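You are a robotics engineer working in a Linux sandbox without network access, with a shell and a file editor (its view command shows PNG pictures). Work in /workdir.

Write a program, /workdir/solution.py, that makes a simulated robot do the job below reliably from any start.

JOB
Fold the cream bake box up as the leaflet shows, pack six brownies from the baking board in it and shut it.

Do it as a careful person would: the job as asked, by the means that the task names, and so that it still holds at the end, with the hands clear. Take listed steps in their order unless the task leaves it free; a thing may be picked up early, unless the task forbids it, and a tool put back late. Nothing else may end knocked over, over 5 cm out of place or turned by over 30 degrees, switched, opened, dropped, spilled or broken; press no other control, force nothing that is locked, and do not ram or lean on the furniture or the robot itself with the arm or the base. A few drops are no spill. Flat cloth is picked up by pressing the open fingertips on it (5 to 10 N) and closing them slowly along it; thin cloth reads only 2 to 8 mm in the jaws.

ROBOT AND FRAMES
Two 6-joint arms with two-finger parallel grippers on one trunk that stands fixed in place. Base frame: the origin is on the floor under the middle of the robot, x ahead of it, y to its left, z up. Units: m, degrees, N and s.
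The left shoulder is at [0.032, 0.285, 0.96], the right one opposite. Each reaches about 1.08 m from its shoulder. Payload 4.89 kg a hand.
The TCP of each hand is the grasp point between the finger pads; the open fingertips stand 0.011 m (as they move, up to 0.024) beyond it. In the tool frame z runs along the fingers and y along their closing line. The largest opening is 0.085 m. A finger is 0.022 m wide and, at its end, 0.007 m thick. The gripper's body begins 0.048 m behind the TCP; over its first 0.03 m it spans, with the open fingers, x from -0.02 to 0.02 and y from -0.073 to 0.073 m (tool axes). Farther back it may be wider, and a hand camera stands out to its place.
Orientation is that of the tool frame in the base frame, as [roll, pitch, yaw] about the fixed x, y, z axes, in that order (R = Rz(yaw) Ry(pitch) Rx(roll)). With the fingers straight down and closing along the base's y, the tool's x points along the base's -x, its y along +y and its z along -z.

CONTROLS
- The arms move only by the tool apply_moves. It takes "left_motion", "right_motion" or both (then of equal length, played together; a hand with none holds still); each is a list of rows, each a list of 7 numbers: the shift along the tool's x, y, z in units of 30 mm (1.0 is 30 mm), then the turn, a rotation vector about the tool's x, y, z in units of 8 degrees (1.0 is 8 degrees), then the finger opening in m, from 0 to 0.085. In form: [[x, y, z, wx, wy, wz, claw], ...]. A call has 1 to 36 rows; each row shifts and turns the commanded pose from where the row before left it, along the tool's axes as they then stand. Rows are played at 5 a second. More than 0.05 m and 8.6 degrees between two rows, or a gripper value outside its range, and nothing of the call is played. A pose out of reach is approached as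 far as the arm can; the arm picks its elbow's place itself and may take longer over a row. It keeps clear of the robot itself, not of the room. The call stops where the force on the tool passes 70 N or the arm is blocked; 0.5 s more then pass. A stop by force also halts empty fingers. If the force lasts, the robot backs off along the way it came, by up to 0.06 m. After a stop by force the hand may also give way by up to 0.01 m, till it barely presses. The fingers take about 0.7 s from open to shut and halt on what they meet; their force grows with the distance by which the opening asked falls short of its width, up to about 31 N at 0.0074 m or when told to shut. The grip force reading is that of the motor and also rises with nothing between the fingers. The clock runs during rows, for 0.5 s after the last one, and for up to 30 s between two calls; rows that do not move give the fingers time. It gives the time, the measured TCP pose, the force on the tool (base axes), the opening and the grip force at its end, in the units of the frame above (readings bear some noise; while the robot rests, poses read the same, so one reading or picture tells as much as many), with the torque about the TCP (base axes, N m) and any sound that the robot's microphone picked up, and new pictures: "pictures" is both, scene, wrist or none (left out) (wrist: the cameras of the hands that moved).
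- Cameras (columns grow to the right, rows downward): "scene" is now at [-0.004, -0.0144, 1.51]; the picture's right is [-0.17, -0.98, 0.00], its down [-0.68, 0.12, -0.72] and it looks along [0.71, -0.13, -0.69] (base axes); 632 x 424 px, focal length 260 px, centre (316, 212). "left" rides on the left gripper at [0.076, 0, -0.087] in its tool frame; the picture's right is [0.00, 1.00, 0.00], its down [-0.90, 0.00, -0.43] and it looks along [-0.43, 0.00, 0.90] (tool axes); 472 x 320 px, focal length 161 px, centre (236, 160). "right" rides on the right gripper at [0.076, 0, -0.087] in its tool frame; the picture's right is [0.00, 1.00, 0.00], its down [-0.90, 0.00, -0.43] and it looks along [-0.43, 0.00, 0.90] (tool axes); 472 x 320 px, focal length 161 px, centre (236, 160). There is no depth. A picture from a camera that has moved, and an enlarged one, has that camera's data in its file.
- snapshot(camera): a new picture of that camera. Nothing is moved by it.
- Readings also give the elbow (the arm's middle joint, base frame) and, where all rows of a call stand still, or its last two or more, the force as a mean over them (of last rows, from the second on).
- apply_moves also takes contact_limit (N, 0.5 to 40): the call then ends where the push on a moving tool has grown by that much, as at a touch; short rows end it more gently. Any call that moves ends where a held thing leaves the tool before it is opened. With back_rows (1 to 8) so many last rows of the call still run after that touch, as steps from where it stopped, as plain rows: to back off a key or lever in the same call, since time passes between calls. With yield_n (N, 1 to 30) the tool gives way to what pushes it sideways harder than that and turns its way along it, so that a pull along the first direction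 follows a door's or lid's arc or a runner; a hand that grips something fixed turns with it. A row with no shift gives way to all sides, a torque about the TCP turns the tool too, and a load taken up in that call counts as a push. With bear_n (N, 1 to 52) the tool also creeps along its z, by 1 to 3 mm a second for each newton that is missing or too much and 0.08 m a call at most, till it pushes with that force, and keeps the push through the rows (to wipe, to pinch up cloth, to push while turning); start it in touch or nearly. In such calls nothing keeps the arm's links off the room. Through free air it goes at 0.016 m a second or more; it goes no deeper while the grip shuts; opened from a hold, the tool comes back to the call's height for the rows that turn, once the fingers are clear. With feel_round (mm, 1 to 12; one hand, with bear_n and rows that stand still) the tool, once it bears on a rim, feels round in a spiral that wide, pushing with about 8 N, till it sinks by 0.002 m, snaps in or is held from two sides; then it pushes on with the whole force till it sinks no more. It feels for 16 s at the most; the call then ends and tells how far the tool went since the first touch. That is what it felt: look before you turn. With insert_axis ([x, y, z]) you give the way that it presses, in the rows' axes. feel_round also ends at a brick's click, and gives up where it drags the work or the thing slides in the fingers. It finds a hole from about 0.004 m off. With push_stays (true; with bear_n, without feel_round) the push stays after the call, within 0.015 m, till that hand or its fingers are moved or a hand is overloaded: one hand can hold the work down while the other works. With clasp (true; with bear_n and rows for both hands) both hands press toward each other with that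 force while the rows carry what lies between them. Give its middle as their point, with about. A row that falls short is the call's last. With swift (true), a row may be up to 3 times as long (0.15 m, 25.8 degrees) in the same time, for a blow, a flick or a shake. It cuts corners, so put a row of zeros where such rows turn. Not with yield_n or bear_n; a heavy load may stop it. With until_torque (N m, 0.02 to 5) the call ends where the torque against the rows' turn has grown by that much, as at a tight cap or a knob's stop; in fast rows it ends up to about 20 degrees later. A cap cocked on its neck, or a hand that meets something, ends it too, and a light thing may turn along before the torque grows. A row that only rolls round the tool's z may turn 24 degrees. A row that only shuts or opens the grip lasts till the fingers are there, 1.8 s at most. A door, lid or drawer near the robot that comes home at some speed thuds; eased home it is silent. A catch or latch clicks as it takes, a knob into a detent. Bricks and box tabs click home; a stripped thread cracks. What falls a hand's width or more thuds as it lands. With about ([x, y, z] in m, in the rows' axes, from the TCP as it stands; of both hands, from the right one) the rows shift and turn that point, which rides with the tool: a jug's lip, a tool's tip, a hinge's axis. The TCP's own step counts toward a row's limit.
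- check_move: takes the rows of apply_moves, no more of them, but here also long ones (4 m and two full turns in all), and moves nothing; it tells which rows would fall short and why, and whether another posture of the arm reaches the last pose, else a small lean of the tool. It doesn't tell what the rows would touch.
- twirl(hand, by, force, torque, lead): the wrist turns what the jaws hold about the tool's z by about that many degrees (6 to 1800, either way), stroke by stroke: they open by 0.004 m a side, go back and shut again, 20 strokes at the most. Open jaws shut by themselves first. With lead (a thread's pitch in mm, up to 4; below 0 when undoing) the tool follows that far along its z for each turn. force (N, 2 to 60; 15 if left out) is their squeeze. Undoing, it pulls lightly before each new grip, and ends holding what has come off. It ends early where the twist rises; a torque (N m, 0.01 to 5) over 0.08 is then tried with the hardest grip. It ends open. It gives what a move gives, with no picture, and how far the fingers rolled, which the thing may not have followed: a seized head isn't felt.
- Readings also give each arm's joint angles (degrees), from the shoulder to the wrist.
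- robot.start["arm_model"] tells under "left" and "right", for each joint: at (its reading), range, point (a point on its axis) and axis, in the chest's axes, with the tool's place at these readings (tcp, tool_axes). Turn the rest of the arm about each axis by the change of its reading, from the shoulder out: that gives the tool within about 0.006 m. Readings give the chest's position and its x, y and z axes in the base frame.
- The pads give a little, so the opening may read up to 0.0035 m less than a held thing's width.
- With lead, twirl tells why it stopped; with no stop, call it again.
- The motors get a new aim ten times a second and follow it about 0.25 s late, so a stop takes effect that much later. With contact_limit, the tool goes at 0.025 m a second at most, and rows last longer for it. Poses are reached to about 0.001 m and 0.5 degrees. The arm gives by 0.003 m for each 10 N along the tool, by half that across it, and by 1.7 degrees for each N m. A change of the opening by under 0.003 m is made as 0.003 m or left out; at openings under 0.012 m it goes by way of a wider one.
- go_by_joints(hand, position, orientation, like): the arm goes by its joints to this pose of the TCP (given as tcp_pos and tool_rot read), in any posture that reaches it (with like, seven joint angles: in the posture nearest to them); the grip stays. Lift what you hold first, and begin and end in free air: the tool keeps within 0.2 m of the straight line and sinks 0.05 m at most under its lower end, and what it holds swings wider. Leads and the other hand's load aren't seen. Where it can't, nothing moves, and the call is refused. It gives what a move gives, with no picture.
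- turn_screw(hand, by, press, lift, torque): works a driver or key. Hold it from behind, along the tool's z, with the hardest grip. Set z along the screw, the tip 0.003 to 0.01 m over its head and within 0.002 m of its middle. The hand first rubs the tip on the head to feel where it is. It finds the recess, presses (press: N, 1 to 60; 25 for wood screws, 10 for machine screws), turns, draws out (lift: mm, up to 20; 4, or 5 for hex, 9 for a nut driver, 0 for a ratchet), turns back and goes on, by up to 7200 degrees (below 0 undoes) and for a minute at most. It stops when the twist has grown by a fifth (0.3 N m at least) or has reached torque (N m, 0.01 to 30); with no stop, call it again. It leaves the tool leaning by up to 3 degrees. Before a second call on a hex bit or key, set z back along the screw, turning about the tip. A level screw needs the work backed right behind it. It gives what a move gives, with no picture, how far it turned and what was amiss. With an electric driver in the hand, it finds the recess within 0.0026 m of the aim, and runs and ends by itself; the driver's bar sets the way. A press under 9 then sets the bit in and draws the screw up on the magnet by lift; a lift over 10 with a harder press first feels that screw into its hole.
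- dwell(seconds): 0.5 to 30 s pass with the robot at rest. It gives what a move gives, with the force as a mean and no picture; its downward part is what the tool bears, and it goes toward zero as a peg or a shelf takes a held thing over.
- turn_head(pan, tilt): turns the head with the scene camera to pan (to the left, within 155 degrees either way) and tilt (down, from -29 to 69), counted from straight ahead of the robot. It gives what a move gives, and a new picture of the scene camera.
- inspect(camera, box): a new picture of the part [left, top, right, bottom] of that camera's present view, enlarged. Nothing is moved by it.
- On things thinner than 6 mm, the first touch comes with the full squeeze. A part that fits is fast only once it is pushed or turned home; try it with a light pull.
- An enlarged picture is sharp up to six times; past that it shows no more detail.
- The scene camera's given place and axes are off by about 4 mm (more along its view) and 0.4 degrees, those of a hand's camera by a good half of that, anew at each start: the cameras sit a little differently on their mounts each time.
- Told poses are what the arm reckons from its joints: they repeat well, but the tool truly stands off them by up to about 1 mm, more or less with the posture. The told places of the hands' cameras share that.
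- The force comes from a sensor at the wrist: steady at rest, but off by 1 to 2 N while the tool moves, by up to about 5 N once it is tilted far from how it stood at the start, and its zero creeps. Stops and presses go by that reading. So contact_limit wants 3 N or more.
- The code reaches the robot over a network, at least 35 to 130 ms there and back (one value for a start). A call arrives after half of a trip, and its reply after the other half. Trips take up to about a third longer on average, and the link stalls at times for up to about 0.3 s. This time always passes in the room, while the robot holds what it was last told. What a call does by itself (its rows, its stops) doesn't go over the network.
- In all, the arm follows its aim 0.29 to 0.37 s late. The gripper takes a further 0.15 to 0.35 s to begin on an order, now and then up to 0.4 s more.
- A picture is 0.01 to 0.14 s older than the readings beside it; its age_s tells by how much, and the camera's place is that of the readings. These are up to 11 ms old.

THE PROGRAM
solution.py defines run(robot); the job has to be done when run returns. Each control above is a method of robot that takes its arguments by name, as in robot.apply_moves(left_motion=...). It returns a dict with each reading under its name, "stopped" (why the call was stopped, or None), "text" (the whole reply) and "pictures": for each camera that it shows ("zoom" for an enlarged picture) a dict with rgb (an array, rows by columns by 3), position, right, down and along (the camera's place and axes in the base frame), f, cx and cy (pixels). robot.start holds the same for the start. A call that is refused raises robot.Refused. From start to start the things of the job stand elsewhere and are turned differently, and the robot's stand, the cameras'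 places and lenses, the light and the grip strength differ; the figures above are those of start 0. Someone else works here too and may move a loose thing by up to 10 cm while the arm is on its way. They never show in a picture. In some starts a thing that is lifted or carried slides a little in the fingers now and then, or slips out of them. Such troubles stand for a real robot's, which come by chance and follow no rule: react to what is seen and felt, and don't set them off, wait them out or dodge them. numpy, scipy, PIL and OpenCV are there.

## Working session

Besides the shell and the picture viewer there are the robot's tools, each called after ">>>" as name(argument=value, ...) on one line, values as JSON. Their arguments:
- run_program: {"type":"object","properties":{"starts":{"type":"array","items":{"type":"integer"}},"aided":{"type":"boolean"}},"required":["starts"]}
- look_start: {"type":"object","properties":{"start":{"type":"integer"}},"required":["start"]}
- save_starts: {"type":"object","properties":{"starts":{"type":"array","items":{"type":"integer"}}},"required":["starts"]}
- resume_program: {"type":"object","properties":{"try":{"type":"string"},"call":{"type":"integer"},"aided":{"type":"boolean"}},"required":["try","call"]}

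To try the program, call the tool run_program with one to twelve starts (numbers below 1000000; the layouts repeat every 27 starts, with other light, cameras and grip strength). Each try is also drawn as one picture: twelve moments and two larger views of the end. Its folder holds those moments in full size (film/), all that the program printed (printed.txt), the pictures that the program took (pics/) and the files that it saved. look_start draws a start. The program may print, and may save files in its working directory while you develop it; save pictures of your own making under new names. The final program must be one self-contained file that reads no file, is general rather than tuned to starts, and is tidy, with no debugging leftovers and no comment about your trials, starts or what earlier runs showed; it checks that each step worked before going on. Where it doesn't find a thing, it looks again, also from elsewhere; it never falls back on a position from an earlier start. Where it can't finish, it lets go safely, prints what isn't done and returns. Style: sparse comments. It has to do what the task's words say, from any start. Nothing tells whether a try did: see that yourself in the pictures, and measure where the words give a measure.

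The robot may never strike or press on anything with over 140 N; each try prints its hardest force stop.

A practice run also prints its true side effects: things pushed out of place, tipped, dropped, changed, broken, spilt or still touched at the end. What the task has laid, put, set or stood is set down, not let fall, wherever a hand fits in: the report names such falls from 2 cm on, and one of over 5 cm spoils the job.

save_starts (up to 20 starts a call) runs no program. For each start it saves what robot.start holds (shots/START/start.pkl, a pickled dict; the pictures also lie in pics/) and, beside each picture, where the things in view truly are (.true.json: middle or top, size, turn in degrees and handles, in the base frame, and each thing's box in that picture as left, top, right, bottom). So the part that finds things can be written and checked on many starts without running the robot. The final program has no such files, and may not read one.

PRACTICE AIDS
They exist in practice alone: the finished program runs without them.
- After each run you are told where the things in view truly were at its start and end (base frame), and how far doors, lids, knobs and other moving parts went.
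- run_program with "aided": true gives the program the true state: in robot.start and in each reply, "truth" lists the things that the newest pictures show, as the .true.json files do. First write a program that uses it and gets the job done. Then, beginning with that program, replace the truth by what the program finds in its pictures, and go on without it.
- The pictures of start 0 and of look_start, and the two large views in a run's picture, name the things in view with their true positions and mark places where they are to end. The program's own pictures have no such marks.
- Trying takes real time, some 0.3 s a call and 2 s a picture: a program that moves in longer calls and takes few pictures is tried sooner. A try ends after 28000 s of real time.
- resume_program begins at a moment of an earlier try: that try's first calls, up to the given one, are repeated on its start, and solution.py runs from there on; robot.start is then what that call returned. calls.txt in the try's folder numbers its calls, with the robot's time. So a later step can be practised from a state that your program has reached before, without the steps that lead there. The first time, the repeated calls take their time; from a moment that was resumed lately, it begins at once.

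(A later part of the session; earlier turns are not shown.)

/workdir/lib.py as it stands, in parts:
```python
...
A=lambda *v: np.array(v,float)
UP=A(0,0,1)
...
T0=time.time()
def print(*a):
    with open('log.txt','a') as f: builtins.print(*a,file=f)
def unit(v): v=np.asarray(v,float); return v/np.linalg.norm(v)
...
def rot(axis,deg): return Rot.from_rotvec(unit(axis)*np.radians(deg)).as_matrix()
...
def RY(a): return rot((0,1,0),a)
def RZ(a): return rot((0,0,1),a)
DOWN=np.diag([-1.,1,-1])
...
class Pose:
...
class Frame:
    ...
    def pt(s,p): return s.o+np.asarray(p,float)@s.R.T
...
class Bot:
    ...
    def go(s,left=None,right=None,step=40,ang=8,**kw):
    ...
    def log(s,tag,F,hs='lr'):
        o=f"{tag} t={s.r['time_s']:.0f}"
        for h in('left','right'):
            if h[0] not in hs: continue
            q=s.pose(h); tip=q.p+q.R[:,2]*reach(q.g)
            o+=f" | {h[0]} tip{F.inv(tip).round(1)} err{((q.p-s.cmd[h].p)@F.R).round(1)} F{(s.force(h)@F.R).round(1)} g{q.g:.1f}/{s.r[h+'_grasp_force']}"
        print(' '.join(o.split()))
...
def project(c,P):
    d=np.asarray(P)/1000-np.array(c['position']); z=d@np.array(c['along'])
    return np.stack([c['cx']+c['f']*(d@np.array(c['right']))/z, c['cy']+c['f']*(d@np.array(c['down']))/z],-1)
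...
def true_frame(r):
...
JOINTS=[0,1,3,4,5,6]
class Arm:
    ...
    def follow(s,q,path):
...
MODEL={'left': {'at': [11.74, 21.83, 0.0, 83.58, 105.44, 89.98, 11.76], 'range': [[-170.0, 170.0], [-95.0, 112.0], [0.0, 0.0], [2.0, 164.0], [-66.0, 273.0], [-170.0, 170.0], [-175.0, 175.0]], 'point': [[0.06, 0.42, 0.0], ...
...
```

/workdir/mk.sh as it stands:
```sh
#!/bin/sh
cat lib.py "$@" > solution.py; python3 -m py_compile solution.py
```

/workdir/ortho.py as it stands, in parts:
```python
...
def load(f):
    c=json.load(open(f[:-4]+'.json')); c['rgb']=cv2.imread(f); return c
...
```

```bash
cd /workdir; cat > e18.py <<'E'
import pickle
def run(robot):
    b=Bot(robot); F=true_frame(robot.start); D=[]
    def keep(tag,r,k):
        c=dict(r['pictures'][k]); c['rgb']=cv2.imencode('.png',c['rgb'])[1]; D.append((tag,c,r.get('truth'))); return r['pictures'][k]
    def zoom(cam,c,P,tag,pad=6):
        q=project(c,P); lo=q.min(0)-pad; hi=q.max(0)+pad; h,w=c['rgb'].shape[:2]
        box=[int(max(0,lo[0])),int(max(0,lo[1])),int(min(w,hi[0])),int(min(h,hi[1]))]
        r=robot.inspect(camera=cam,box=box); z=keep(tag,r,'zoom'); print(tag,box,z['rgb'].shape,z['f']); return z
    b.go(left=Pose((560,560,1030),DOWN,0),right=Pose((520,-620,1030),DOWN,0))
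    c=keep('scene',robot.snapshot(camera='scene'),'scene')
    zoom('scene',c,F.pt([(x,y,0) for x in(-150,150) for y in(-210,370)]),'blank')
    C=np.array([t['centre'] for t in robot.start['truth'] if t['name']=='brownie'])*1000
    zoom('scene',c,np.vstack([C+(x,y,0) for x in(-70,70) for y in(-70,70)]),'board')
    def view(h,p,roll,D=300):
        to=unit(A(60,420 if h=='left' else -420,0)-p*(1,1,0))
        for l in(0,12,24,36):
            R=rot(np.cross(UP,to),l)@RZ(roll)@DOWN
            q=Pose(p-R@(A(76,0,-87)+A(-.1,0,1)*D),R,0)
            if Arm(MODEL[h]).follow(np.array(b.r[h+'_joint angles'])[JOINTS],[q]) is not None: return q
    for roll in(-65,65):
        b.go(left=view('left',F.pt((0,230,0)),roll),right=view('right',F.pt((0,-130,0)),roll))
        for h in('left','right'): keep(h,robot.snapshot(camera=h),h)
    m=C.mean(0)
    b.go(left=Pose((560,560,1030),DOWN,0),right=view('right',m,0,260))
    keep('cakes',robot.snapshot(camera='right'),'right')
    t=[t for t in robot.start['truth'] if t['name']=='brownie'][0]; yaw=(t['yaw']+90)%180-90
    R=RZ(yaw)@RY(-15)@DOWN
    b.go(right=Pose(A(*t['centre'])*1000+(0,0,55),R,70)); keep('hover',robot.snapshot(camera='right'),'right')
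    pickle.dump(D,open('data.pkl','wb')); print(time.time()-T0)
E
sh mk.sh e18.py
```

```text
(no output)
```

>>> run_program(starts=[1,5,12,14,17,20,22,8], aided=true)

```text
start 1: the program ran to its end; ended at 17 s after 14 calls; force stops 0; side effects: none; picture: runs/031_start1/film.png
truly, at the start (base frame, m): cream bake box middle [0.807, 0.224, 0.741], turned -10.0 degrees; brownie middle [0.87, -0.2, 0.761], turned -120.0 degrees; cream bake box inside top [0.807, 0.225, 0.743], turned -10.0 degrees; brownie middle [0.796, -0.161, 0.761], turned -123.0 degrees; brownie middle [0.832, -0.094, 0.761], turned -118.0 degrees; brownie middle [0.905, -0.133, 0.761], turned -118.0 degrees; brownie middle [0.943, -0.239, 0.761], turned -115.0 degrees; brownie middle [0.979, -0.172, 0.761], turned -118.0 degrees; cream bake box left side middle [0.696, 0.244, 0.741], turned to 0.0 degrees (shut 90.0, open 0.0); cream bake box left back ear middle [0.718, 0.359, 0.741], turned to 0.0 degrees (shut 90.0, open 0.0); cream bake box left front ear middle [0.675, 0.129, 0.741], turned to -0.0 degrees (shut 90.0, open 0.0); cream bake box back wall middle [0.828, 0.339, 0.741], turned to -0.0 degrees (shut 90.0, open 0.0); cream bake box front wall middle [0.785, 0.108, 0.741], turned to -0.0 degrees (shut 90.0, open 0.0); cream bake box wall top middle [0.78, 0.08, 0.741], turned to -0.0 degrees (shut 90.0, open 0.0); cream bake box left lid wing middle [0.749, 0.471, 0.741], turned to 0.0 degrees (shut 90.0, open 0.0); cream bake box inner wall middle [0.775, 0.052, 0.741], turned to 0.0 degrees (shut 90.0, open 0.0)
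truly, at the end (base frame, m): cream bake box middle [0.807, 0.224, 0.741], turned -10.0 degrees; brownie middle [0.87, -0.2, 0.761], turned -120.0 degrees; cream bake box inside top [0.807, 0.225, 0.743], turned -10.0 degrees; brownie middle [0.796, -0.161, 0.761], turned -123.0 degrees; brownie middle [0.832, -0.094, 0.761], turned -118.0 degrees; brownie middle [0.905, -0.133, 0.761], turned -118.0 degrees; brownie middle [0.943, -0.239, 0.761], turned -115.0 degrees; brownie middle [0.979, -0.172, 0.761], turned -118.0 degrees; baking board middle [0.887, -0.166, 0.745], turned -118.0 degrees; cream bake box inner wall middle [0.775, 0.052, 0.741], turned to 0.0 degrees (shut 90.0, open 0.0); cream bake box right front ear middle [0.896, 0.088, 0.741], turned to -0.0 degrees (shut 90.0, open 0.0); cream bake box wall top middle [0.78, 0.08, 0.741], turned to -0.0 degrees (shut 90.0, open 0.0); cream bake box front wall middle [0.785, 0.108, 0.741], turned to -0.0 degrees (shut 90.0, open 0.0); cream bake box left lid wing middle [0.749, 0.471, 0.741], turned to 0.0 degrees (shut 90.0, open 0.0); cream bake box left back ear middle [0.718, 0.359, 0.741], turned to 0.0 degrees (shut 90.0, open 0.0); cream bake box left front ear middle [0.675, 0.129, 0.741], turned to -0.0 degrees (shut 90.0, open 0.0)
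truly, parts that move: cream bake box left side turns from 90 (shut) to 0 (open) degrees: 0 at the start, 0 to 0 on the way, 0 at the end; cream bake box left back ear turns from 90 (shut) to 0 (open) degrees: 0 at the start, 0 to 0 on the way, 0 at the end; cream bake box left front ear turns from 90 (shut) to 0 (open) degrees: -0 at the start, -0 to -0 on the way, -0 at the end; cream bake box back wall turns from 90 (shut) to 0 (open) degrees: -0 at the start, -0 to -0 on the way, -0 at the end; cream bake box front wall turns from 90 (shut) to 0 (open) degrees: -0 at the start, -0 to -0 on the way, -0 at the end; cream bake box wall top turns from 90 (shut) to 0 (open) degrees: -0 at the start, -0 to -0 on the way, -0 at the end; cream bake box left lid wing turns from 90 (shut) to 0 (open) degrees: 0 at the start, 0 to 0 on the way, 0 at the end; cream bake box inner wall turns from 90 (shut) to 0 (open) degrees: 0 at the start, 0 to 0 on the way, 0 at the end

start 5: the program ran to its end; ended at 20 s after 14 calls; force stops 0; side effects: none; picture: runs/031_start5/film.png
truly, at the start (base frame, m): cream bake box middle [0.763, 0.232, 0.741], turned -10.0 degrees; brownie middle [0.891, -0.125, 0.761], turned -9.0 degrees; cream bake box inside top [0.764, 0.233, 0.743], turned -10.0 degrees; brownie middle [0.952, -0.219, 0.761], turned -11.0 degrees; brownie middle [0.966, -0.137, 0.761], turned -6.0 degrees; brownie middle [0.864, -0.288, 0.761], turned -10.0 degrees; brownie middle [0.939, -0.301, 0.761], turned -14.0 degrees; brownie middle [0.877, -0.207, 0.761], turned -9.0 degrees; cream bake box left front ear middle [0.632, 0.136, 0.741], turned to -0.0 degrees (shut 90.0, open 0.0); cream bake box left side middle [0.653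, 0.251, 0.741], turned to 0.0 degrees (shut 90.0, open 0.0); cream bake box front wall middle [0.743, 0.116, 0.741], turned to -0.0 degrees (shut 90.0, open 0.0); cream bake box wall top middle [0.738, 0.088, 0.741], turned to -0.0 degrees (shut 90.0, open 0.0); cream bake box inner wall middle [0.733, 0.06, 0.741], turned to 0.0 degrees (shut 90.0, open 0.0); baking board middle [0.915, -0.213, 0.745], turned -9.0 degrees; cream bake box left back ear middle [0.674, 0.366, 0.741], turned to 0.0 degrees (shut 90.0, open 0.0)
truly, at the end (base frame, m): cream bake box middle [0.763, 0.232, 0.741], turned -10.0 degrees; brownie middle [0.891, -0.125, 0.761], turned -9.0 degrees; cream bake box inside top [0.764, 0.233, 0.743], turned -10.0 degrees; brownie middle [0.952, -0.219, 0.761], turned -11.0 degrees; brownie middle [0.966, -0.137, 0.761], turned -6.0 degrees; brownie middle [0.864, -0.288, 0.761], turned -10.0 degrees; brownie middle [0.939, -0.301, 0.761], turned -14.0 degrees; brownie middle [0.877, -0.207, 0.761], turned -9.0 degrees; baking board middle [0.915, -0.213, 0.745], turned -9.0 degrees; cream bake box right front ear middle [0.853, 0.096, 0.741], turned to -0.0 degrees (shut 90.0, open 0.0); cream bake box inner wall middle [0.733, 0.06, 0.741], turned to 0.0 degrees (shut 90.0, open 0.0); cream bake box wall top middle [0.738, 0.088, 0.741], turned to -0.0 degrees (shut 90.0, open 0.0); cream bake box front wall middle [0.743, 0.116, 0.741], turned to -0.0 degrees (shut 90.0, open 0.0); cream bake box left lid wing middle [0.704, 0.479, 0.741], turned to 0.0 degrees (shut 90.0, open 0.0); cream bake box right side middle [0.874, 0.212, 0.741], turned to 0.0 degrees (shut 90.0, open 0.0); cream bake box left back ear middle [0.674, 0.366, 0.741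], turned to 0.0 degrees (shut 90.0, open 0.0)
truly, parts that move: cream bake box left front ear turns from 90 (shut) to 0 (open) degrees: -0 at the start, -0 to -0 on the way, -0 at the end; cream bake box left side turns from 90 (shut) to 0 (open) degrees: 0 at the start, 0 to 0 on the way, 0 at the end; cream bake box front wall turns from 90 (shut) to 0 (open) degrees: -0 at the start, -0 to -0 on the way, -0 at the end; cream bake box wall top turns from 90 (shut) to 0 (open) degrees: -0 at the start, -0 to -0 on the way, -0 at the end; cream bake box inner wall turns from 90 (shut) to 0 (open) degrees: 0 at the start, 0 to 0 on the way, 0 at the end; cream bake box left back ear turns from 90 (shut) to 0 (open) degrees: 0 at the start, 0 to 0 on the way, 0 at the end; cream bake box left lid wing turns from 90 (shut) to 0 (open) degrees: 0 at the start, 0 to 0 on the way, 0 at the end; cream bake box lid flap turns from 90 (shut) to 0 (open) degrees: 0 at the start, 0 to 0 on the way, 0 at the end

start 12: the program ran to its end; ended at 19 s after 14 calls; force stops 0; side effects: none; picture: runs/031_start12/film.png
truly, at the start (base frame, m): cream bake box middle [0.865, 0.316, 0.741], turned 24.0 degrees; brownie middle [0.89, -0.079, 0.761], turned -38.0 degrees; cream bake box inside top [0.864, 0.318, 0.743], turned 24.0 degrees; brownie middle [0.779, -0.092, 0.761], turned -41.0 degrees; brownie middle [0.724, -0.155, 0.761], turned -41.0 degrees; brownie middle [0.836, -0.141, 0.761], turned -43.0 degrees; brownie middle [0.833, -0.029, 0.761], turned -41.0 degrees; brownie middle [0.782, -0.204, 0.761], turned -45.0 degrees; cream bake box left back ear middle [0.715, 0.378, 0.741], turned to 0.0 degrees (shut 90.0, open 0.0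); cream bake box left side middle [0.762, 0.271, 0.741], turned to 0.0 degrees (shut 90.0, open 0.0); cream bake box left lid wing middle [0.677, 0.488, 0.741], turned to 0.0 degrees (shut 90.0, open 0.0); cream bake box left front ear middle [0.81, 0.164, 0.741], turned to -0.0 degrees (shut 90.0, open 0.0); cream bake box back wall middle [0.817, 0.424, 0.741], turned to -0.0 degrees (shut 90.0, open 0.0); baking board middle [0.807, -0.117, 0.745], turned -41.0 degrees; cream bake box lid middle [0.772, 0.526, 0.741], turned to 0.0 degrees (shut 90.0, open 0.0); cream bake box front wall middle [0.912, 0.209, 0.741], turned to -0.0 degrees (shut 90.0, open 0.0)
truly, at the end (base frame, m): cream bake box middle [0.865, 0.316, 0.741], turned 24.0 degrees; brownie middle [0.89, -0.079, 0.761], turned -38.0 degrees; cream bake box inside top [0.864, 0.318, 0.743], turned 24.0 degrees; brownie middle [0.779, -0.092, 0.761], turned -41.0 degrees; brownie middle [0.724, -0.155, 0.761], turned -41.0 degrees; brownie middle [0.836, -0.141, 0.761], turned -43.0 degrees; brownie middle [0.833, -0.029, 0.761], turned -41.0 degrees; brownie middle [0.782, -0.204, 0.761], turned -45.0 degrees; baking board middle [0.807, -0.117, 0.745], turned -41.0 degrees; cream bake box inner wall middle [0.935, 0.157, 0.741], turned to 0.0 degrees (shut 90.0, open 0.0); cream bake box left front ear middle [0.81, 0.164, 0.741], turned to -0.0 degrees (shut 90.0, open 0.0); cream bake box wall top middle [0.924, 0.183, 0.741], turned to -0.0 degrees (shut 90.0, open 0.0); cream bake box front wall middle [0.912, 0.209, 0.741], turned to -0.0 degrees (shut 90.0, open 0.0); cream bake box left lid wing middle [0.677, 0.488, 0.741], turned to 0.0 degrees (shut 90.0, open 0.0); cream bake box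 lid flap middle [0.729, 0.624, 0.741], turned to 0.0 degrees (shut 90.0, open 0.0); cream bake box lid middle [0.772, 0.526, 0.741], turned to 0.0 degrees (shut 90.0, open 0.0)
truly, parts that move: cream bake box left back ear turns from 90 (shut) to 0 (open) degrees: 0 at the start, 0 to 0 on the way, 0 at the end; cream bake box left side turns from 90 (shut) to 0 (open) degrees: 0 at the start, 0 to 0 on the way, 0 at the end; cream bake box left lid wing turns from 90 (shut) to 0 (open) degrees: 0 at the start, 0 to 0 on the way, 0 at the end; cream bake box left front ear turns from 90 (shut) to 0 (open) degrees: -0 at the start, -0 to -0 on the way, -0 at the end; cream bake box back wall turns from 90 (shut) to 0 (open) degrees: -0 at the start, -0 to -0 on the way, -0 at the end; cream bake box lid turns from 90 (shut) to 0 (open) degrees: 0 at the start, 0 to 0 on the way, 0 at the end; cream bake box front wall turns from 90 (shut) to 0 (open) degrees: -0 at the start, -0 to -0 on the way, -0 at the end; cream bake box lid flap turns from 90 (shut) to 0 (open) degrees: 0 at the start, 0 to 0 on the way, 0 at the end

start 14: the program ran to its end; ended at 17 s after 14 calls; force stops 0; side effects: none; picture: runs/031_start14/film.png
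truly, at the start (base frame, m): cream bake box middle [0.835, 0.19, 0.741], turned -34.0 degrees; brownie middle [0.553, 0.002, 0.761], turned 171.0 degrees; cream bake box inside top [0.836, 0.192, 0.743], turned -34.0 degrees; brownie middle [0.617, -0.169, 0.761], turned 176.0 degrees; brownie middle [0.623, -0.086, 0.761], turned 176.0 degrees; brownie middle [0.547, -0.08, 0.761], turned 174.0 degrees; brownie middle [0.629, -0.003, 0.761], turned 176.0 degrees; brownie middle [0.541, -0.163, 0.761], turned 179.0 degrees; cream bake box left side middle [0.742, 0.252, 0.741], turned to 0.0 degrees (shut 90.0, open 0.0); cream bake box left front ear middle [0.677, 0.154, 0.741], turned to -0.0 degrees (shut 90.0, open 0.0); cream bake box left back ear middle [0.806, 0.35, 0.741], turned to 0.0 degrees (shut 90.0, open 0.0); baking board middle [0.585, -0.083, 0.745], turned 176.0 degrees; cream bake box front wall middle [0.77, 0.093, 0.741], turned to -0.0 degrees (shut 90.0, open 0.0); cream bake box back wall middle [0.9, 0.288, 0.741], turned to -0.0 degrees (shut 90.0, open 0.0); cream bake box wall top middle [0.754, 0.069, 0.741], turned to -0.0 degrees (shut 90.0, open 0.0); cream bake box left lid wing middle [0.879, 0.441, 0.741], turned to 0.0 degrees (shut 90.0, open 0.0)
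truly, at the end (base frame, m): cream bake box middle [0.835, 0.19, 0.741], turned -34.0 degrees; brownie middle [0.553, 0.002, 0.761], turned 171.0 degrees; cream bake box inside top [0.836, 0.192, 0.743], turned -34.0 degrees; brownie middle [0.617, -0.169, 0.761], turned 176.0 degrees; brownie middle [0.623, -0.086, 0.761], turned 176.0 degrees; brownie middle [0.547, -0.08, 0.761], turned 174.0 degrees; brownie middle [0.629, -0.003, 0.761], turned 176.0 degrees; brownie middle [0.541, -0.163, 0.761], turned 179.0 degrees; baking board middle [0.585, -0.083, 0.745], turned 176.0 degrees; cream bake box inner wall middle [0.739, 0.045, 0.741], turned to 0.0 degrees (shut 90.0, open 0.0); cream bake box left front ear middle [0.677, 0.154, 0.741], turned to -0.0 degrees (shut 90.0, open 0.0); cream bake box wall top middle [0.754, 0.069, 0.741], turned to -0.0 degrees (shut 90.0, open 0.0); cream bake box front wall middle [0.77, 0.093, 0.741], turned to -0.0 degrees (shut 90.0, open 0.0); cream bake box right front ear middle [0.863, 0.03, 0.741], turned to -0.0 degrees (shut 90.0, open 0.0); cream bake box left side middle [0.742, 0.252, 0.741], turned to 0.0 degrees (shut 90.0, open 0.0); cream bake box right side middle [0.929, 0.128, 0.741], turned to 0.0 degrees (shut 90.0, open 0.0)
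truly, parts that move: cream bake box left side turns from 90 (shut) to 0 (open) degrees: 0 at the start, 0 to 0 on the way, 0 at the end; cream bake box left front ear turns from 90 (shut) to 0 (open) degrees: -0 at the start, -0 to -0 on the way, -0 at the end; cream bake box left back ear turns from 90 (shut) to 0 (open) degrees: 0 at the start, 0 to 0 on the way, 0 at the end; cream bake box front wall turns from 90 (shut) to 0 (open) degrees: -0 at the start, -0 to -0 on the way, -0 at the end; cream bake box back wall turns from 90 (shut) to 0 (open) degrees: -0 at the start, -0 to -0 on the way, -0 at the end; cream bake box wall top turns from 90 (shut) to 0 (open) degrees: -0 at the start, -0 to -0 on the way, -0 at the end; cream bake box left lid wing turns from 90 (shut) to 0 (open) degrees: 0 at the start, 0 to 0 on the way, 0 at the end; cream bake box inner wall turns from 90 (shut) to 0 (open) degrees: 0 at the start, 0 to 0 on the way, 0 at the end

start 17: the program ran to its end; ended at 18 s after 14 calls; force stops 0; side effects: none; picture: runs/031_start17/film.png
truly, at the start (base frame, m): cream bake box middle [0.821, 0.234, 0.741], turned 14.0 degrees; brownie middle [0.858, -0.097, 0.761], turned 113.0 degrees; cream bake box inside top [0.821, 0.236, 0.743], turned 14.0 degrees; brownie middle [0.965, -0.131, 0.761], turned 115.0 degrees; brownie middle [0.89, -0.166, 0.761], turned 115.0 degrees; brownie middle [0.814, -0.2, 0.761], turned 115.0 degrees; brownie middle [0.933, -0.062, 0.761], turned 110.0 degrees; brownie middle [0.782, -0.131, 0.761], turned 118.0 degrees; cream bake box left side middle [0.712, 0.208, 0.741], turned to 0.0 degrees (shut 90.0, open 0.0); cream bake box left back ear middle [0.685, 0.321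, 0.741], turned to 0.0 degrees (shut 90.0, open 0.0); cream bake box left front ear middle [0.74, 0.094, 0.741], turned to -0.0 degrees (shut 90.0, open 0.0); cream bake box back wall middle [0.793, 0.348, 0.741], turned to -0.0 degrees (shut 90.0, open 0.0); cream bake box left lid wing middle [0.667, 0.436, 0.741], turned to 0.0 degrees (shut 90.0, open 0.0); cream bake box front wall middle [0.849, 0.12, 0.741], turned to -0.0 degrees (shut 90.0, open 0.0); cream bake box wall top middle [0.856, 0.092, 0.741], turned to -0.0 degrees (shut 90.0, open 0.0); cream bake box inner wall middle [0.863, 0.065, 0.741], turned to 0.0 degrees (shut 90.0, open 0.0)
truly, at the end (base frame, m): cream bake box middle [0.821, 0.234, 0.741], turned 14.0 degrees; brownie middle [0.858, -0.097, 0.761], turned 113.0 degrees; cream bake box inside top [0.821, 0.236, 0.743], turned 14.0 degrees; brownie middle [0.965, -0.131, 0.761], turned 115.0 degrees; brownie middle [0.89, -0.166, 0.761], turned 115.0 degrees; brownie middle [0.814, -0.2, 0.761], turned 115.0 degrees; brownie middle [0.933, -0.062, 0.761], turned 110.0 degrees; brownie middle [0.782, -0.131, 0.761], turned 118.0 degrees; baking board middle [0.874, -0.131, 0.745], turned 115.0 degrees; cream bake box inner wall middle [0.863, 0.065, 0.741], turned to 0.0 degrees (shut 90.0, open 0.0); cream bake box wall top middle [0.856, 0.092, 0.741], turned to -0.0 degrees (shut 90.0, open 0.0); cream bake box front wall middle [0.849, 0.12, 0.741], turned to -0.0 degrees (shut 90.0, open 0.0); cream bake box left front ear middle [0.74, 0.094, 0.741], turned to -0.0 degrees (shut 90.0, open 0.0); cream bake box right front ear middle [0.958, 0.147, 0.741], turned to -0.0 degrees (shut 90.0, open 0.0); cream bake box left lid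 wing middle [0.667, 0.436, 0.741], turned to 0.0 degrees (shut 90.0, open 0.0); cream bake box lid flap middle [0.742, 0.561, 0.741], turned to 0.0 degrees (shut 90.0, open 0.0)
truly, parts that move: cream bake box left side turns from 90 (shut) to 0 (open) degrees: 0 at the start, 0 to 0 on the way, 0 at the end; cream bake box left back ear turns from 90 (shut) to 0 (open) degrees: 0 at the start, 0 to 0 on the way, 0 at the end; cream bake box left front ear turns from 90 (shut) to 0 (open) degrees: -0 at the start, -0 to -0 on the way, -0 at the end; cream bake box back wall turns from 90 (shut) to 0 (open) degrees: -0 at the start, -0 to -0 on the way, -0 at the end; cream bake box left lid wing turns from 90 (shut) to 0 (open) degrees: 0 at the start, 0 to 0 on the way, 0 at the end; cream bake box front wall turns from 90 (shut) to 0 (open) degrees: -0 at the start, -0 to -0 on the way, -0 at the end; cream bake box wall top turns from 90 (shut) to 0 (open) degrees: -0 at the start, -0 to -0 on the way, -0 at the end; cream bake box inner wall turns from 90 (shut) to 0 (open) degrees: 0 at the start, 0 to 0 on the way, 0 at the end

start 20: the program ran to its end; ended at 17 s after 14 calls; force stops 0; side effects: none; picture: runs/031_start20/film.png
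truly, at the start (base frame, m): cream bake box middle [0.795, 0.206, 0.741], turned -11.0 degrees; brownie middle [0.856, -0.061, 0.761], turned -45.0 degrees; cream bake box inside top [0.796, 0.207, 0.743], turned -11.0 degrees; brownie middle [0.798, -0.12, 0.761], turned -44.0 degrees; brownie middle [0.852, -0.173, 0.761], turned -47.0 degrees; brownie middle [0.794, -0.233, 0.761], turned -49.0 degrees; brownie middle [0.91, -0.114, 0.761], turned -42.0 degrees; brownie middle [0.74, -0.179, 0.761], turned -45.0 degrees; cream bake box left back ear middle [0.708, 0.342, 0.741], turned to 0.0 degrees (shut 90.0, open 0.0); cream bake box left side middle [0.685, 0.228, 0.741], turned to 0.0 degrees (shut 90.0, open 0.0); cream bake box back wall middle [0.818, 0.321, 0.741], turned to -0.0 degrees (shut 90.0, open 0.0); cream bake box left lid wing middle [0.741, 0.454, 0.741], turned to 0.0 degrees (shut 90.0, open 0.0); cream bake box lid middle [0.84, 0.43, 0.741], turned to 0.0 degrees (shut 90.0, open 0.0); cream bake box left front ear middle [0.663, 0.112, 0.741], turned to -0.0 degrees (shut 90.0, open 0.0); cream bake box right back ear middle [0.928, 0.298, 0.741], turned to 0.0 degrees (shut 90.0, open 0.0); cream bake box front wall middle [0.772, 0.091, 0.741], turned to -0.0 degrees (shut 90.0, open 0.0)
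truly, at the end (base frame, m): cream bake box middle [0.795, 0.206, 0.741], turned -11.0 degrees; brownie middle [0.856, -0.061, 0.761], turned -45.0 degrees; cream bake box inside top [0.796, 0.207, 0.743], turned -11.0 degrees; brownie middle [0.798, -0.12, 0.761], turned -44.0 degrees; brownie middle [0.852, -0.173, 0.761], turned -47.0 degrees; brownie middle [0.794, -0.233, 0.761], turned -49.0 degrees; brownie middle [0.91, -0.114, 0.761], turned -42.0 degrees; brownie middle [0.74, -0.179, 0.761], turned -45.0 degrees; baking board middle [0.825, -0.147, 0.745], turned -45.0 degrees; cream bake box right front ear middle [0.882, 0.068, 0.741], turned to -0.0 degrees (shut 90.0, open 0.0); cream bake box inner wall middle [0.761, 0.034, 0.741], turned to 0.0 degrees (shut 90.0, open 0.0); cream bake box wall top middle [0.767, 0.062, 0.741], turned to -0.0 degrees (shut 90.0, open 0.0); cream bake box front wall middle [0.772, 0.091, 0.741], turned to -0.0 degrees (shut 90.0, open 0.0); cream bake box right side middle [0.905, 0.184, 0.741], turned to 0.0 degrees (shut 90.0, open 0.0); cream bake box left front ear middle [0.663, 0.112, 0.741], turned to -0.0 degrees (shut 90.0, open 0.0); cream bake box left side middle [0.685, 0.228, 0.741], turned to 0.0 degrees (shut 90.0, open 0.0)
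truly, parts that move: cream bake box left back ear turns from 90 (shut) to 0 (open) degrees: 0 at the start, 0 to 0 on the way, 0 at the end; cream bake box left side turns from 90 (shut) to 0 (open) degrees: 0 at the start, 0 to 0 on the way, 0 at the end; cream bake box back wall turns from 90 (shut) to 0 (open) degrees: -0 at the start, -0 to -0 on the way, -0 at the end; cream bake box left lid wing turns from 90 (shut) to 0 (open) degrees: 0 at the start, 0 to 0 on the way, 0 at the end; cream bake box lid turns from 90 (shut) to 0 (open) degrees: 0 at the start, 0 to 0 on the way, 0 at the end; cream bake box left front ear turns from 90 (shut) to 0 (open) degrees: -0 at the start, -0 to -0 on the way, -0 at the end; cream bake box right back ear turns from 90 (shut) to 0 (open) degrees: 0 at the start, 0 to 0 on the way, 0 at the end; cream bake box front wall turns from 90 (shut) to 0 (open) degrees: -0 at the start, -0 to -0 on the way, -0 at the end

start 22: the program ran to its end; ended at 17 s after 14 calls; force stops 0; side effects: none; picture: runs/031_start22/film.png
truly, at the start (base frame, m): cream bake box middle [0.864, 0.19, 0.741], turned 8.0 degrees; brownie middle [0.753, -0.312, 0.761], turned 162.0 degrees; cream bake box inside top [0.863, 0.192, 0.743], turned 8.0 degrees; brownie middle [0.882, -0.184, 0.761], turned 159.0 degrees; brownie middle [0.782, -0.234, 0.761], turned 157.0 degrees; brownie middle [0.853, -0.261, 0.761], turned 159.0 degrees; brownie middle [0.824, -0.339, 0.761], turned 159.0 degrees; brownie middle [0.811, -0.157, 0.761], turned 155.0 degrees; cream bake box left side middle [0.752, 0.175, 0.741], turned to 0.0 degrees (shut 90.0, open 0.0); cream bake box left front ear middle [0.768, 0.059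, 0.741], turned to -0.0 degrees (shut 90.0, open 0.0); baking board middle [0.818, -0.248, 0.745], turned 159.0 degrees; cream bake box left back ear middle [0.737, 0.291, 0.741], turned to 0.0 degrees (shut 90.0, open 0.0); cream bake box front wall middle [0.879, 0.074, 0.741], turned to -0.0 degrees (shut 90.0, open 0.0); cream bake box wall top middle [0.883, 0.045, 0.741], turned to -0.0 degrees (shut 90.0, open 0.0); cream bake box inner wall middle [0.887, 0.017, 0.741], turned to 0.0 degrees (shut 90.0, open 0.0)
truly, at the end (base frame, m): cream bake box middle [0.864, 0.19, 0.741], turned 8.0 degrees; brownie middle [0.753, -0.312, 0.761], turned 162.0 degrees; cream bake box inside top [0.863, 0.192, 0.743], turned 8.0 degrees; brownie middle [0.882, -0.184, 0.761], turned 159.0 degrees; brownie middle [0.782, -0.234, 0.761], turned 157.0 degrees; brownie middle [0.853, -0.261, 0.761], turned 159.0 degrees; brownie middle [0.824, -0.339, 0.761], turned 159.0 degrees; brownie middle [0.811, -0.157, 0.761], turned 155.0 degrees; baking board middle [0.818, -0.248, 0.745], turned 159.0 degrees; cream bake box inner wall middle [0.887, 0.017, 0.741], turned to 0.0 degrees (shut 90.0, open 0.0); cream bake box left lid wing middle [0.732, 0.407, 0.741], turned to 0.0 degrees (shut 90.0, open 0.0); cream bake box left front ear middle [0.768, 0.059, 0.741], turned to -0.0 degrees (shut 90.0, open 0.0); cream bake box wall top middle [0.883, 0.045, 0.741], turned to -0.0 degrees (shut 90.0, open 0.0); cream bake box lid flap middle [0.819, 0.524, 0.741], turned to 0.0 degrees (shut 90.0, open 0.0); cream bake box front wall middle [0.879, 0.074, 0.741], turned to -0.0 degrees (shut 90.0, open 0.0); cream bake box lid middle [0.833, 0.417, 0.741], turned to 0.0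 degrees (shut 90.0, open 0.0)
truly, parts that move: cream bake box left side turns from 90 (shut) to 0 (open) degrees: 0 at the start, 0 to 0 on the way, 0 at the end; cream bake box left front ear turns from 90 (shut) to 0 (open) degrees: -0 at the start, -0 to -0 on the way, -0 at the end; cream bake box left back ear turns from 90 (shut) to 0 (open) degrees: 0 at the start, 0 to 0 on the way, 0 at the end; cream bake box front wall turns from 90 (shut) to 0 (open) degrees: -0 at the start, -0 to -0 on the way, -0 at the end; cream bake box wall top turns from 90 (shut) to 0 (open) degrees: -0 at the start, -0 to -0 on the way, -0 at the end; cream bake box inner wall turns from 90 (shut) to 0 (open) degrees: 0 at the start, 0 to 0 on the way, 0 at the end; cream bake box left lid wing turns from 90 (shut) to 0 (open) degrees: 0 at the start, 0 to 0 on the way, 0 at the end; cream bake box lid flap turns from 90 (shut) to 0 (open) degrees: 0 at the start, 0 to 0 on the way, 0 at the end

start 8: the program ran to its end; ended at 16 s after 14 calls; force stops 0; side effects: none; picture: runs/031_start8/film.png
truly, at the start (base frame, m): cream bake box middle [0.803, 0.248, 0.741], turned -30.0 degrees; brownie middle [0.839, -0.112, 0.761], turned -172.0 degrees; cream bake box inside top [0.803, 0.25, 0.743], turned -30.0 degrees; brownie middle [0.789, -0.288, 0.761], turned -168.0 degrees; brownie middle [0.776, -0.206, 0.761], turned -174.0 degrees; brownie middle [0.852, -0.195, 0.761], turned -171.0 degrees; brownie middle [0.864, -0.277, 0.761], turned -172.0 degrees; brownie middle [0.764, -0.124, 0.761], turned -176.0 degrees; cream bake box left front ear middle [0.647, 0.202, 0.741], turned to -0.0 degrees (shut 90.0, open 0.0); cream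 bake box left side middle [0.705, 0.304, 0.741], turned to 0.0 degrees (shut 90.0, open 0.0); baking board middle [0.814, -0.2, 0.745], turned -172.0 degrees; cream bake box front wall middle [0.744, 0.147, 0.741], turned to -0.0 degrees (shut 90.0, open 0.0); cream bake box wall top middle [0.73, 0.122, 0.741], turned to -0.0 degrees (shut 90.0, open 0.0); cream bake box inner wall middle [0.716, 0.097, 0.741], turned to 0.0 degrees (shut 90.0, open 0.0); cream bake box left back ear middle [0.764, 0.405, 0.741], turned to 0.0 degrees (shut 90.0, open 0.0)
truly, at the end (base frame, m): cream bake box middle [0.803, 0.248, 0.741], turned -30.0 degrees; brownie middle [0.839, -0.112, 0.761], turned -172.0 degrees; cream bake box inside top [0.803, 0.25, 0.743], turned -30.0 degrees; brownie middle [0.789, -0.288, 0.761], turned -168.0 degrees; brownie middle [0.776, -0.206, 0.761], turned -174.0 degrees; brownie middle [0.852, -0.195, 0.761], turned -171.0 degrees; brownie middle [0.864, -0.277, 0.761], turned -172.0 degrees; brownie middle [0.764, -0.124, 0.761], turned -176.0 degrees; baking board middle [0.814, -0.2, 0.745], turned -172.0 degrees; cream bake box right front ear middle [0.841, 0.091, 0.741], turned to -0.0 degrees (shut 90.0, open 0.0); cream bake box inner wall middle [0.716, 0.097, 0.741], turned to 0.0 degrees (shut 90.0, open 0.0); cream bake box wall top middle [0.73, 0.122, 0.741], turned to -0.0 degrees (shut 90.0, open 0.0); cream bake box front wall middle [0.744, 0.147, 0.741], turned to -0.0 degrees (shut 90.0, open 0.0); cream bake box right side middle [0.9, 0.193, 0.741], turned to 0.0 degrees (shut 90.0, open 0.0); cream bake box left front ear middle [0.647, 0.202, 0.741], turned to -0.0 degrees (shut 90.0, open 0.0); cream bake box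 left back ear middle [0.764, 0.405, 0.741], turned to 0.0 degrees (shut 90.0, open 0.0)
truly, parts that move: cream bake box left front ear turns from 90 (shut) to 0 (open) degrees: -0 at the start, -0 to -0 on the way, -0 at the end; cream bake box left side turns from 90 (shut) to 0 (open) degrees: 0 at the start, 0 to 0 on the way, 0 at the end; cream bake box front wall turns from 90 (shut) to 0 (open) degrees: -0 at the start, -0 to -0 on the way, -0 at the end; cream bake box wall top turns from 90 (shut) to 0 (open) degrees: -0 at the start, -0 to -0 on the way, -0 at the end; cream bake box inner wall turns from 90 (shut) to 0 (open) degrees: 0 at the start, 0 to 0 on the way, 0 at the end; cream bake box left back ear turns from 90 (shut) to 0 (open) degrees: 0 at the start, 0 to 0 on the way, 0 at the end; cream bake box left lid wing turns from 90 (shut) to 0 (open) degrees: 0 at the start, 0 to 0 on the way, 0 at the end; cream bake box lid turns from 90 (shut) to 0 (open) degrees: 0 at the start, 0 to 0 on the way, 0 at the end
```

```bash
cd /workdir; for d in runs/03[1-8]*; do echo $d; cat $d/log.txt | cut -c1-150; done
```

```text
runs/031_start1
blank [135, 185, 320, 269] (424, 632, 3) 1001.9
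board [312, 176, 396, 241] (424, 632, 3) 1913.1
23.665757179260254
runs/031_start12
blank [146, 162, 339, 259] (424, 632, 3) 1076.1
board [333, 181, 447, 264] (424, 632, 3) 1678.7
26.28442907333374
runs/031_start14
blank [197, 128, 362, 238] (424, 632, 3) 1093.7
board [305, 200, 418, 274] (424, 632, 3) 1597.0
24.996442079544067
runs/031_start17
blank [160, 181, 332, 263] (424, 632, 3) 1009.8
board [317, 176, 402, 240] (424, 632, 3) 1820.7
27.76030135154724
runs/031_start20
blank [173, 162, 349, 253] (424, 632, 3) 1021.5
board [327, 170, 425, 240] (424, 632, 3) 1723.0
24.671106100082397
runs/031_start22
blank [158, 174, 310, 250] (424, 632, 3) 998.6
board [306, 178, 391, 228] (424, 632, 3) 1785.7
24.254926443099976
runs/031_start5
blank [117, 179, 317, 269] (424, 632, 3) 971.7
board [319, 164, 417, 216] (424, 632, 3) 1983.0
25.614327430725098
runs/031_start8
blank [154, 156, 320, 259] (424, 632, 3) 1033.4
board [315, 175, 411, 227] (424, 632, 3) 1787.0
23.788508892059326
```

```bash
cd /workdir
cat > data.py <<'E'
import pickle,cv2,numpy as np
STARTS=[1,5,12,14,17,20,22,8]
def get(s):
    D=pickle.load(open(f'/workdir/runs/031_start{s}/data.pkl','rb'))
    for t,c,tr in D: c['rgb']=cv2.imdecode(c['rgb'],1)
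    return D
def sheet(ims,cols,w=400,out='/workdir/pics/m.png'):
    T=[cv2.resize(i[...,::-1],(w,w*2//3),interpolation=cv2.INTER_AREA) for i in ims]; T+=[T[0]*0]*(-len(T)%cols)
    cv2.imwrite(out,np.vstack([np.hstack(T[i:i+cols]) for i in range(0,len(T),cols)]))
E
python3 - <<'E'
from data import *
ims=[]
for s in(1,14,17): D=get(s); ims+=[D[i][1]['rgb'] for i in(0,1,2,3,4,5,7,8)]
sheet(ims,4,400)
E
```

```text
(no output)
```

View /workdir/pics/m.png

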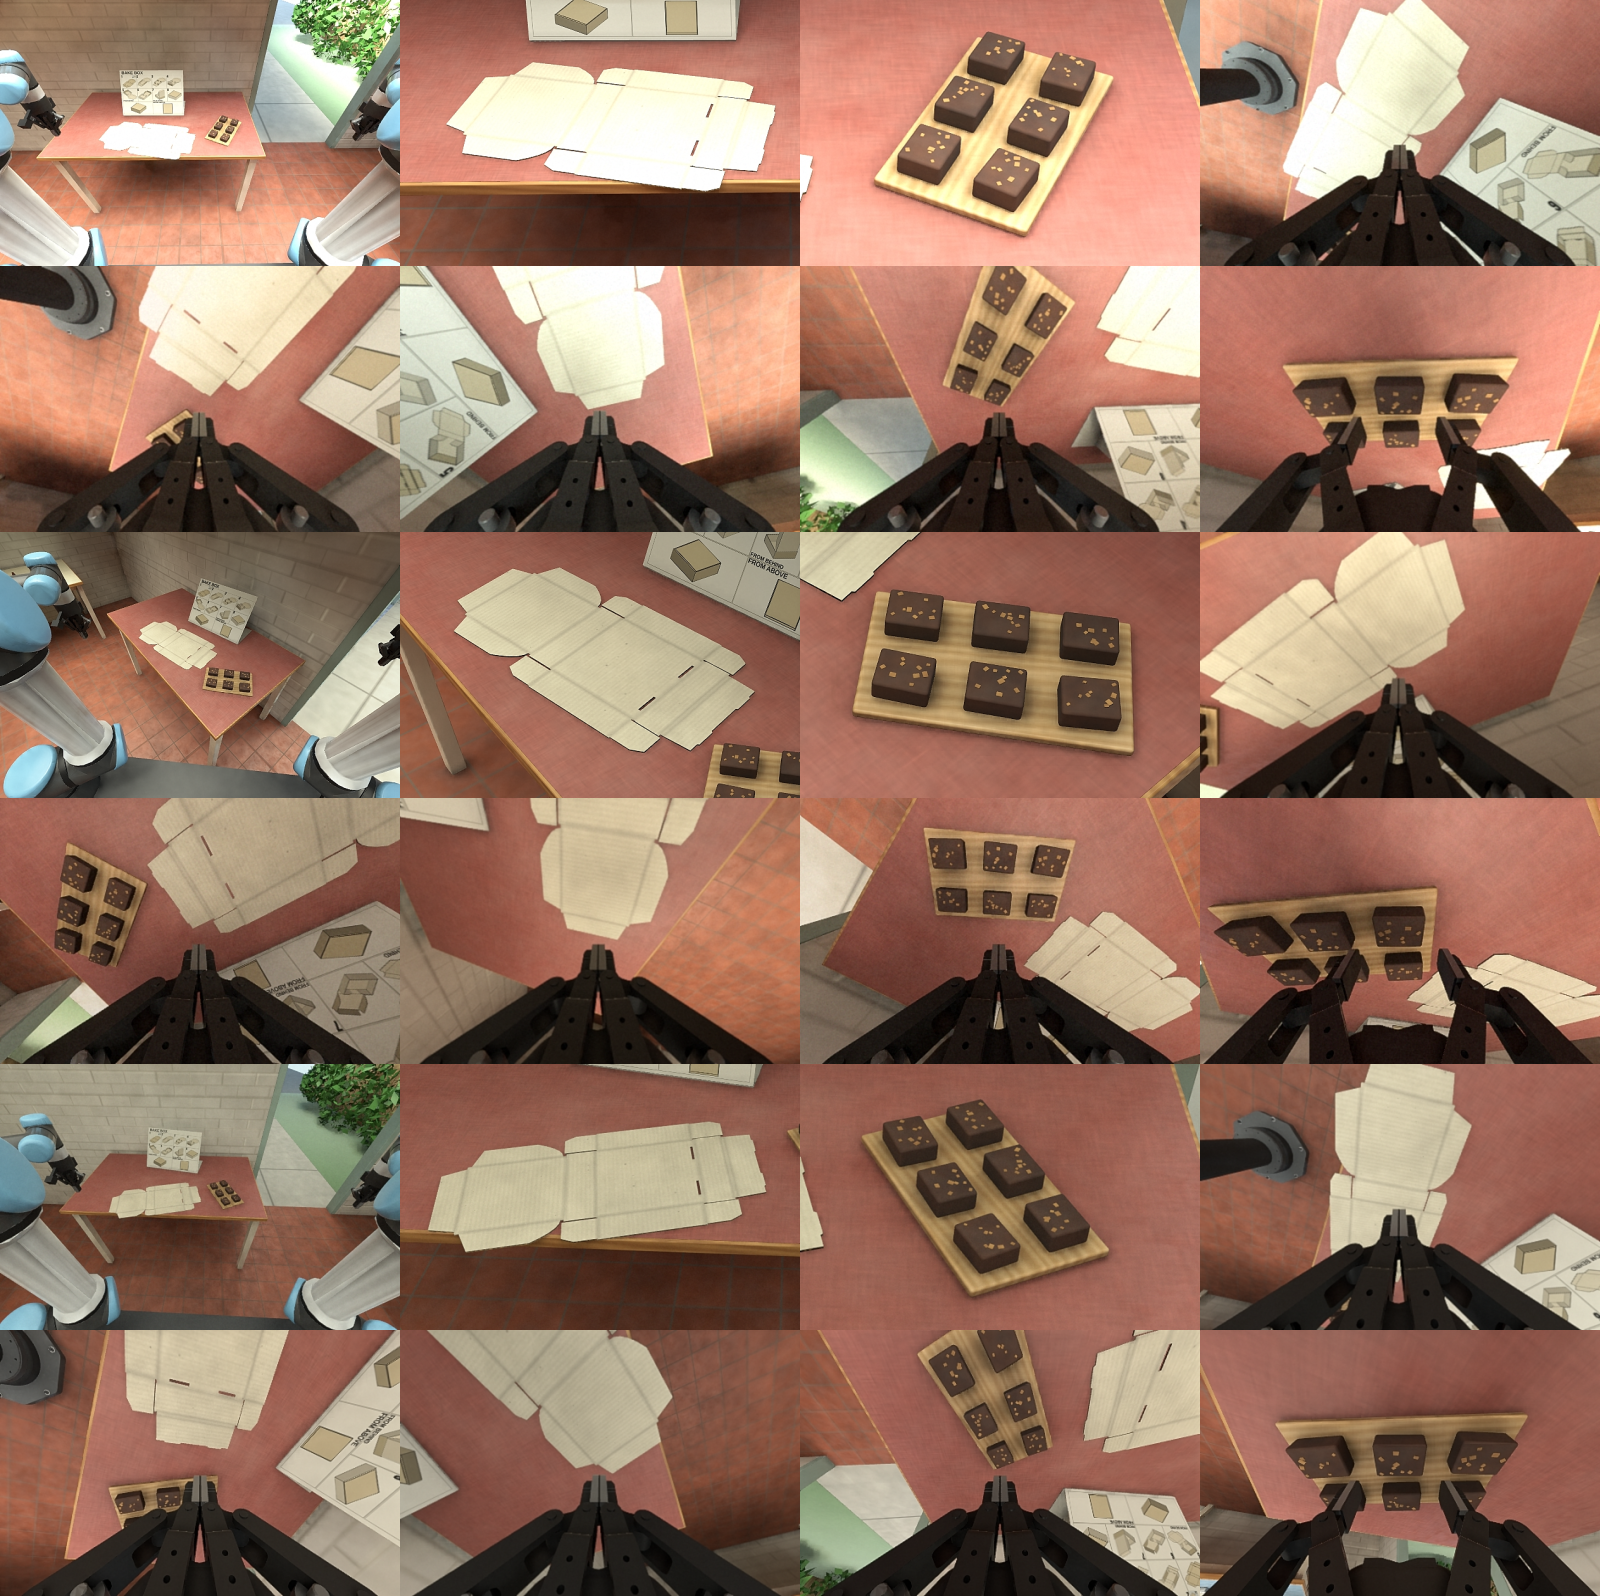

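```bash
cd /workdir; cat > t4.py <<'E'
import pickle,json
from lib import *
from builtins import print
def col(c,P):
    q=project(c,P).astype(int); h,w=c['rgb'].shape[:2]; ok=(q[:,0]>0)&(q[:,0]<w)&(q[:,1]>0)&(q[:,1]<h)
    return np.median(c['rgb'][q[ok,1],q[ok,0]],0)
rows=[]
for s in range(27):
    st=pickle.load(open(f'shots/{s}/start.pkl','rb')); tr=json.load(open(f'shots/{s}/pics/000_scene.true.json'))['things']
    F=true_frame({'truth':tr}); c=st['pictures']['scene']
    g=np.array([(x,y,3) for x in range(-110,0,10) for y in range(-130,130,10)])
    C=np.array([t['centre'] for t in tr if t['name']=='brownie'])*1000; m=C.mean(0)
    cream=col(c,F.pt(g)); table=col(c,F.pt([(x,y,0) for x in(160,170,180) for y in range(-200,0,10)]))
    cake=col(c,np.vstack([C+(x,y,10) for x in(-5,0,5) for y in(-5,0,5)])); floor=col(c,np.array([(500,y,740) for y in range(-200,200,10)]))
    f=lambda v:'%s %.2f %.2f'%(v.astype(int),np.log((v[1]+4)/(v[0]+4)),np.log((v[2]+4)/(v[1]+4)))
    print(s,'|',f(cream),'|',f(table),'|',f(cake),'|',f(floor))
E
python3 t4.py; python3 - <<'E'
import sys; sys.path.insert(0,'/workdir')
from data import *
ims=[]
for s in(5,12,20,22):
    D=get(s); im=D[1][1]['rgb']; 
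    ims.append(cv2.resize(im[230:330,180:330],(600,400),interpolation=cv2.INTER_NEAREST))
sheet(ims,2,600)
E
```

```text
0 | [206 187 151] -0.09 -0.21 | [146  87  71] -0.50 -0.19 | [84 58 43] -0.35 -0.28 | [78 41 27] -0.60 -0.37
1 | [255 255 255] 0.00 0.00 | [248 169 147] -0.38 -0.14 | [144 110  88] -0.26 -0.21 | [122  75  56] -0.47 -0.27
2 | [223 201 165] -0.10 -0.19 | [167 100  84] -0.49 -0.17 | [86 57 39] -0.39 -0.34 | [88 49 35] -0.55 -0.32
3 | [213 202 176] -0.05 -0.13 | [151  93  83] -0.46 -0.11 | [87 67 58] -0.25 -0.13 | [90 52 40] -0.51 -0.25
4 | [241 233 201] -0.03 -0.15 | [152  96  81] -0.44 -0.16 | [94 67 49] -0.33 -0.28 | [72 41 30] -0.51 -0.28
5 | [204 196 174] -0.04 -0.12 | [150  97  88] -0.42 -0.09 | [84 58 48] -0.34 -0.18 | [78 47 36] -0.48 -0.24
6 | [231 216 186] -0.07 -0.15 | [152 117  98] -0.25 -0.17 | [113  81  64] -0.32 -0.22 | [94 53 42] -0.53 -0.22
7 | [237 220 180] -0.07 -0.20 | [173 107  88] -0.47 -0.19 | [93 66 47] -0.33 -0.32 | [96 54 38] -0.54 -0.32
8 | [216 207 181] -0.04 -0.13 | [159 102  92] -0.43 -0.10 | [119  90  64] -0.27 -0.32 | [81 50 40] -0.45 -0.20
9 | [204 185 158] -0.10 -0.15 | [154  93  82] -0.49 -0.12 | [81 55 43] -0.37 -0.23 | [79 44 32] -0.55 -0.29
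10 | [219 210 181] -0.04 -0.15 | [168 111  97] -0.41 -0.13 | [90 65 49] -0.31 -0.26 | [90 53 40] -0.50 -0.27
11 | [201 177 144] -0.12 -0.20 | [142  81  67] -0.54 -0.19 | [85 56 40] -0.39 -0.31 | [84 46 33] -0.56 -0.31
12 | [201 205 191] 0.02 -0.07 | [130 127 122] -0.02 -0.04 | [79 62 55] -0.23 -0.10 | [81 52 46] -0.41 -0.12
13 | [215 197 169] -0.09 -0.15 | [158  96  83] -0.48 -0.14 | [101  72  52] -0.32 -0.31 | [85 48 36] -0.53 -0.26
14 | [226 217 180] -0.04 -0.18 | [150  93  78] -0.46 -0.17 | [89 68 54] -0.26 -0.22 | [167 107  90] -0.43 -0.17
15 | [202 188 163] -0.07 -0.14 | [126  77  68] -0.48 -0.12 | [77 56 45] -0.30 -0.20 | [82 45 33] -0.55 -0.29
16 | [247 234 204] -0.05 -0.13 | [176 110  95] -0.46 -0.14 | [102  73  56] -0.32 -0.24 | [103  63  47] -0.47 -0.26
17 | [191 183 151] -0.04 -0.19 | [141  91  76] -0.43 -0.17 | [76 57 42] -0.27 -0.28 | [80 47 33] -0.50 -0.32
18 | [229 207 172] -0.10 -0.18 | [127  78  64] -0.47 -0.18 | [102  68  51] -0.39 -0.27 | [94 52 39] -0.56 -0.27
19 | [244 230 198] -0.06 -0.15 | [181 112  97] -0.47 -0.14 | [106  78  59] -0.30 -0.26 | [77 44 35] -0.51 -0.22
20 | [229 214 193] -0.07 -0.10 | [169 104  96] -0.47 -0.08 | [100  73  60] -0.30 -0.18 | [79 45 38] -0.52 -0.15
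21 | [217 202 168] -0.07 -0.18 | [109 101  88] -0.08 -0.13 | [89 64 49] -0.31 -0.25 | [85 48 36] -0.53 -0.26
22 | [255 250 214] -0.02 -0.15 | [61 53 49] -0.13 -0.08 | [117  82  62] -0.34 -0.26 | [118  64  46] -0.59 -0.31
23 | [248 231 194] -0.07 -0.17 | [162  98  81] -0.49 -0.18 | [104  70  50] -0.38 -0.32 | [107  62  44] -0.52 -0.32
24 | [255 247 211] -0.03 -0.15 | [197 120 105] -0.48 -0.13 | [123  83  64] -0.37 -0.24 | [110  60  45] -0.58 -0.27
25 | [229 218 183] -0.05 -0.17 | [151  92  75] -0.48 -0.19 | [142  95  79] -0.39 -0.18 | [75 44 32] -0.50 -0.27
26 | [214 200 178] -0.07 -0.11 | [140  85  77] -0.48 -0.09 | [86 61 50] -0.32 -0.19 | [91 54 43] -0.50 -0.21
```

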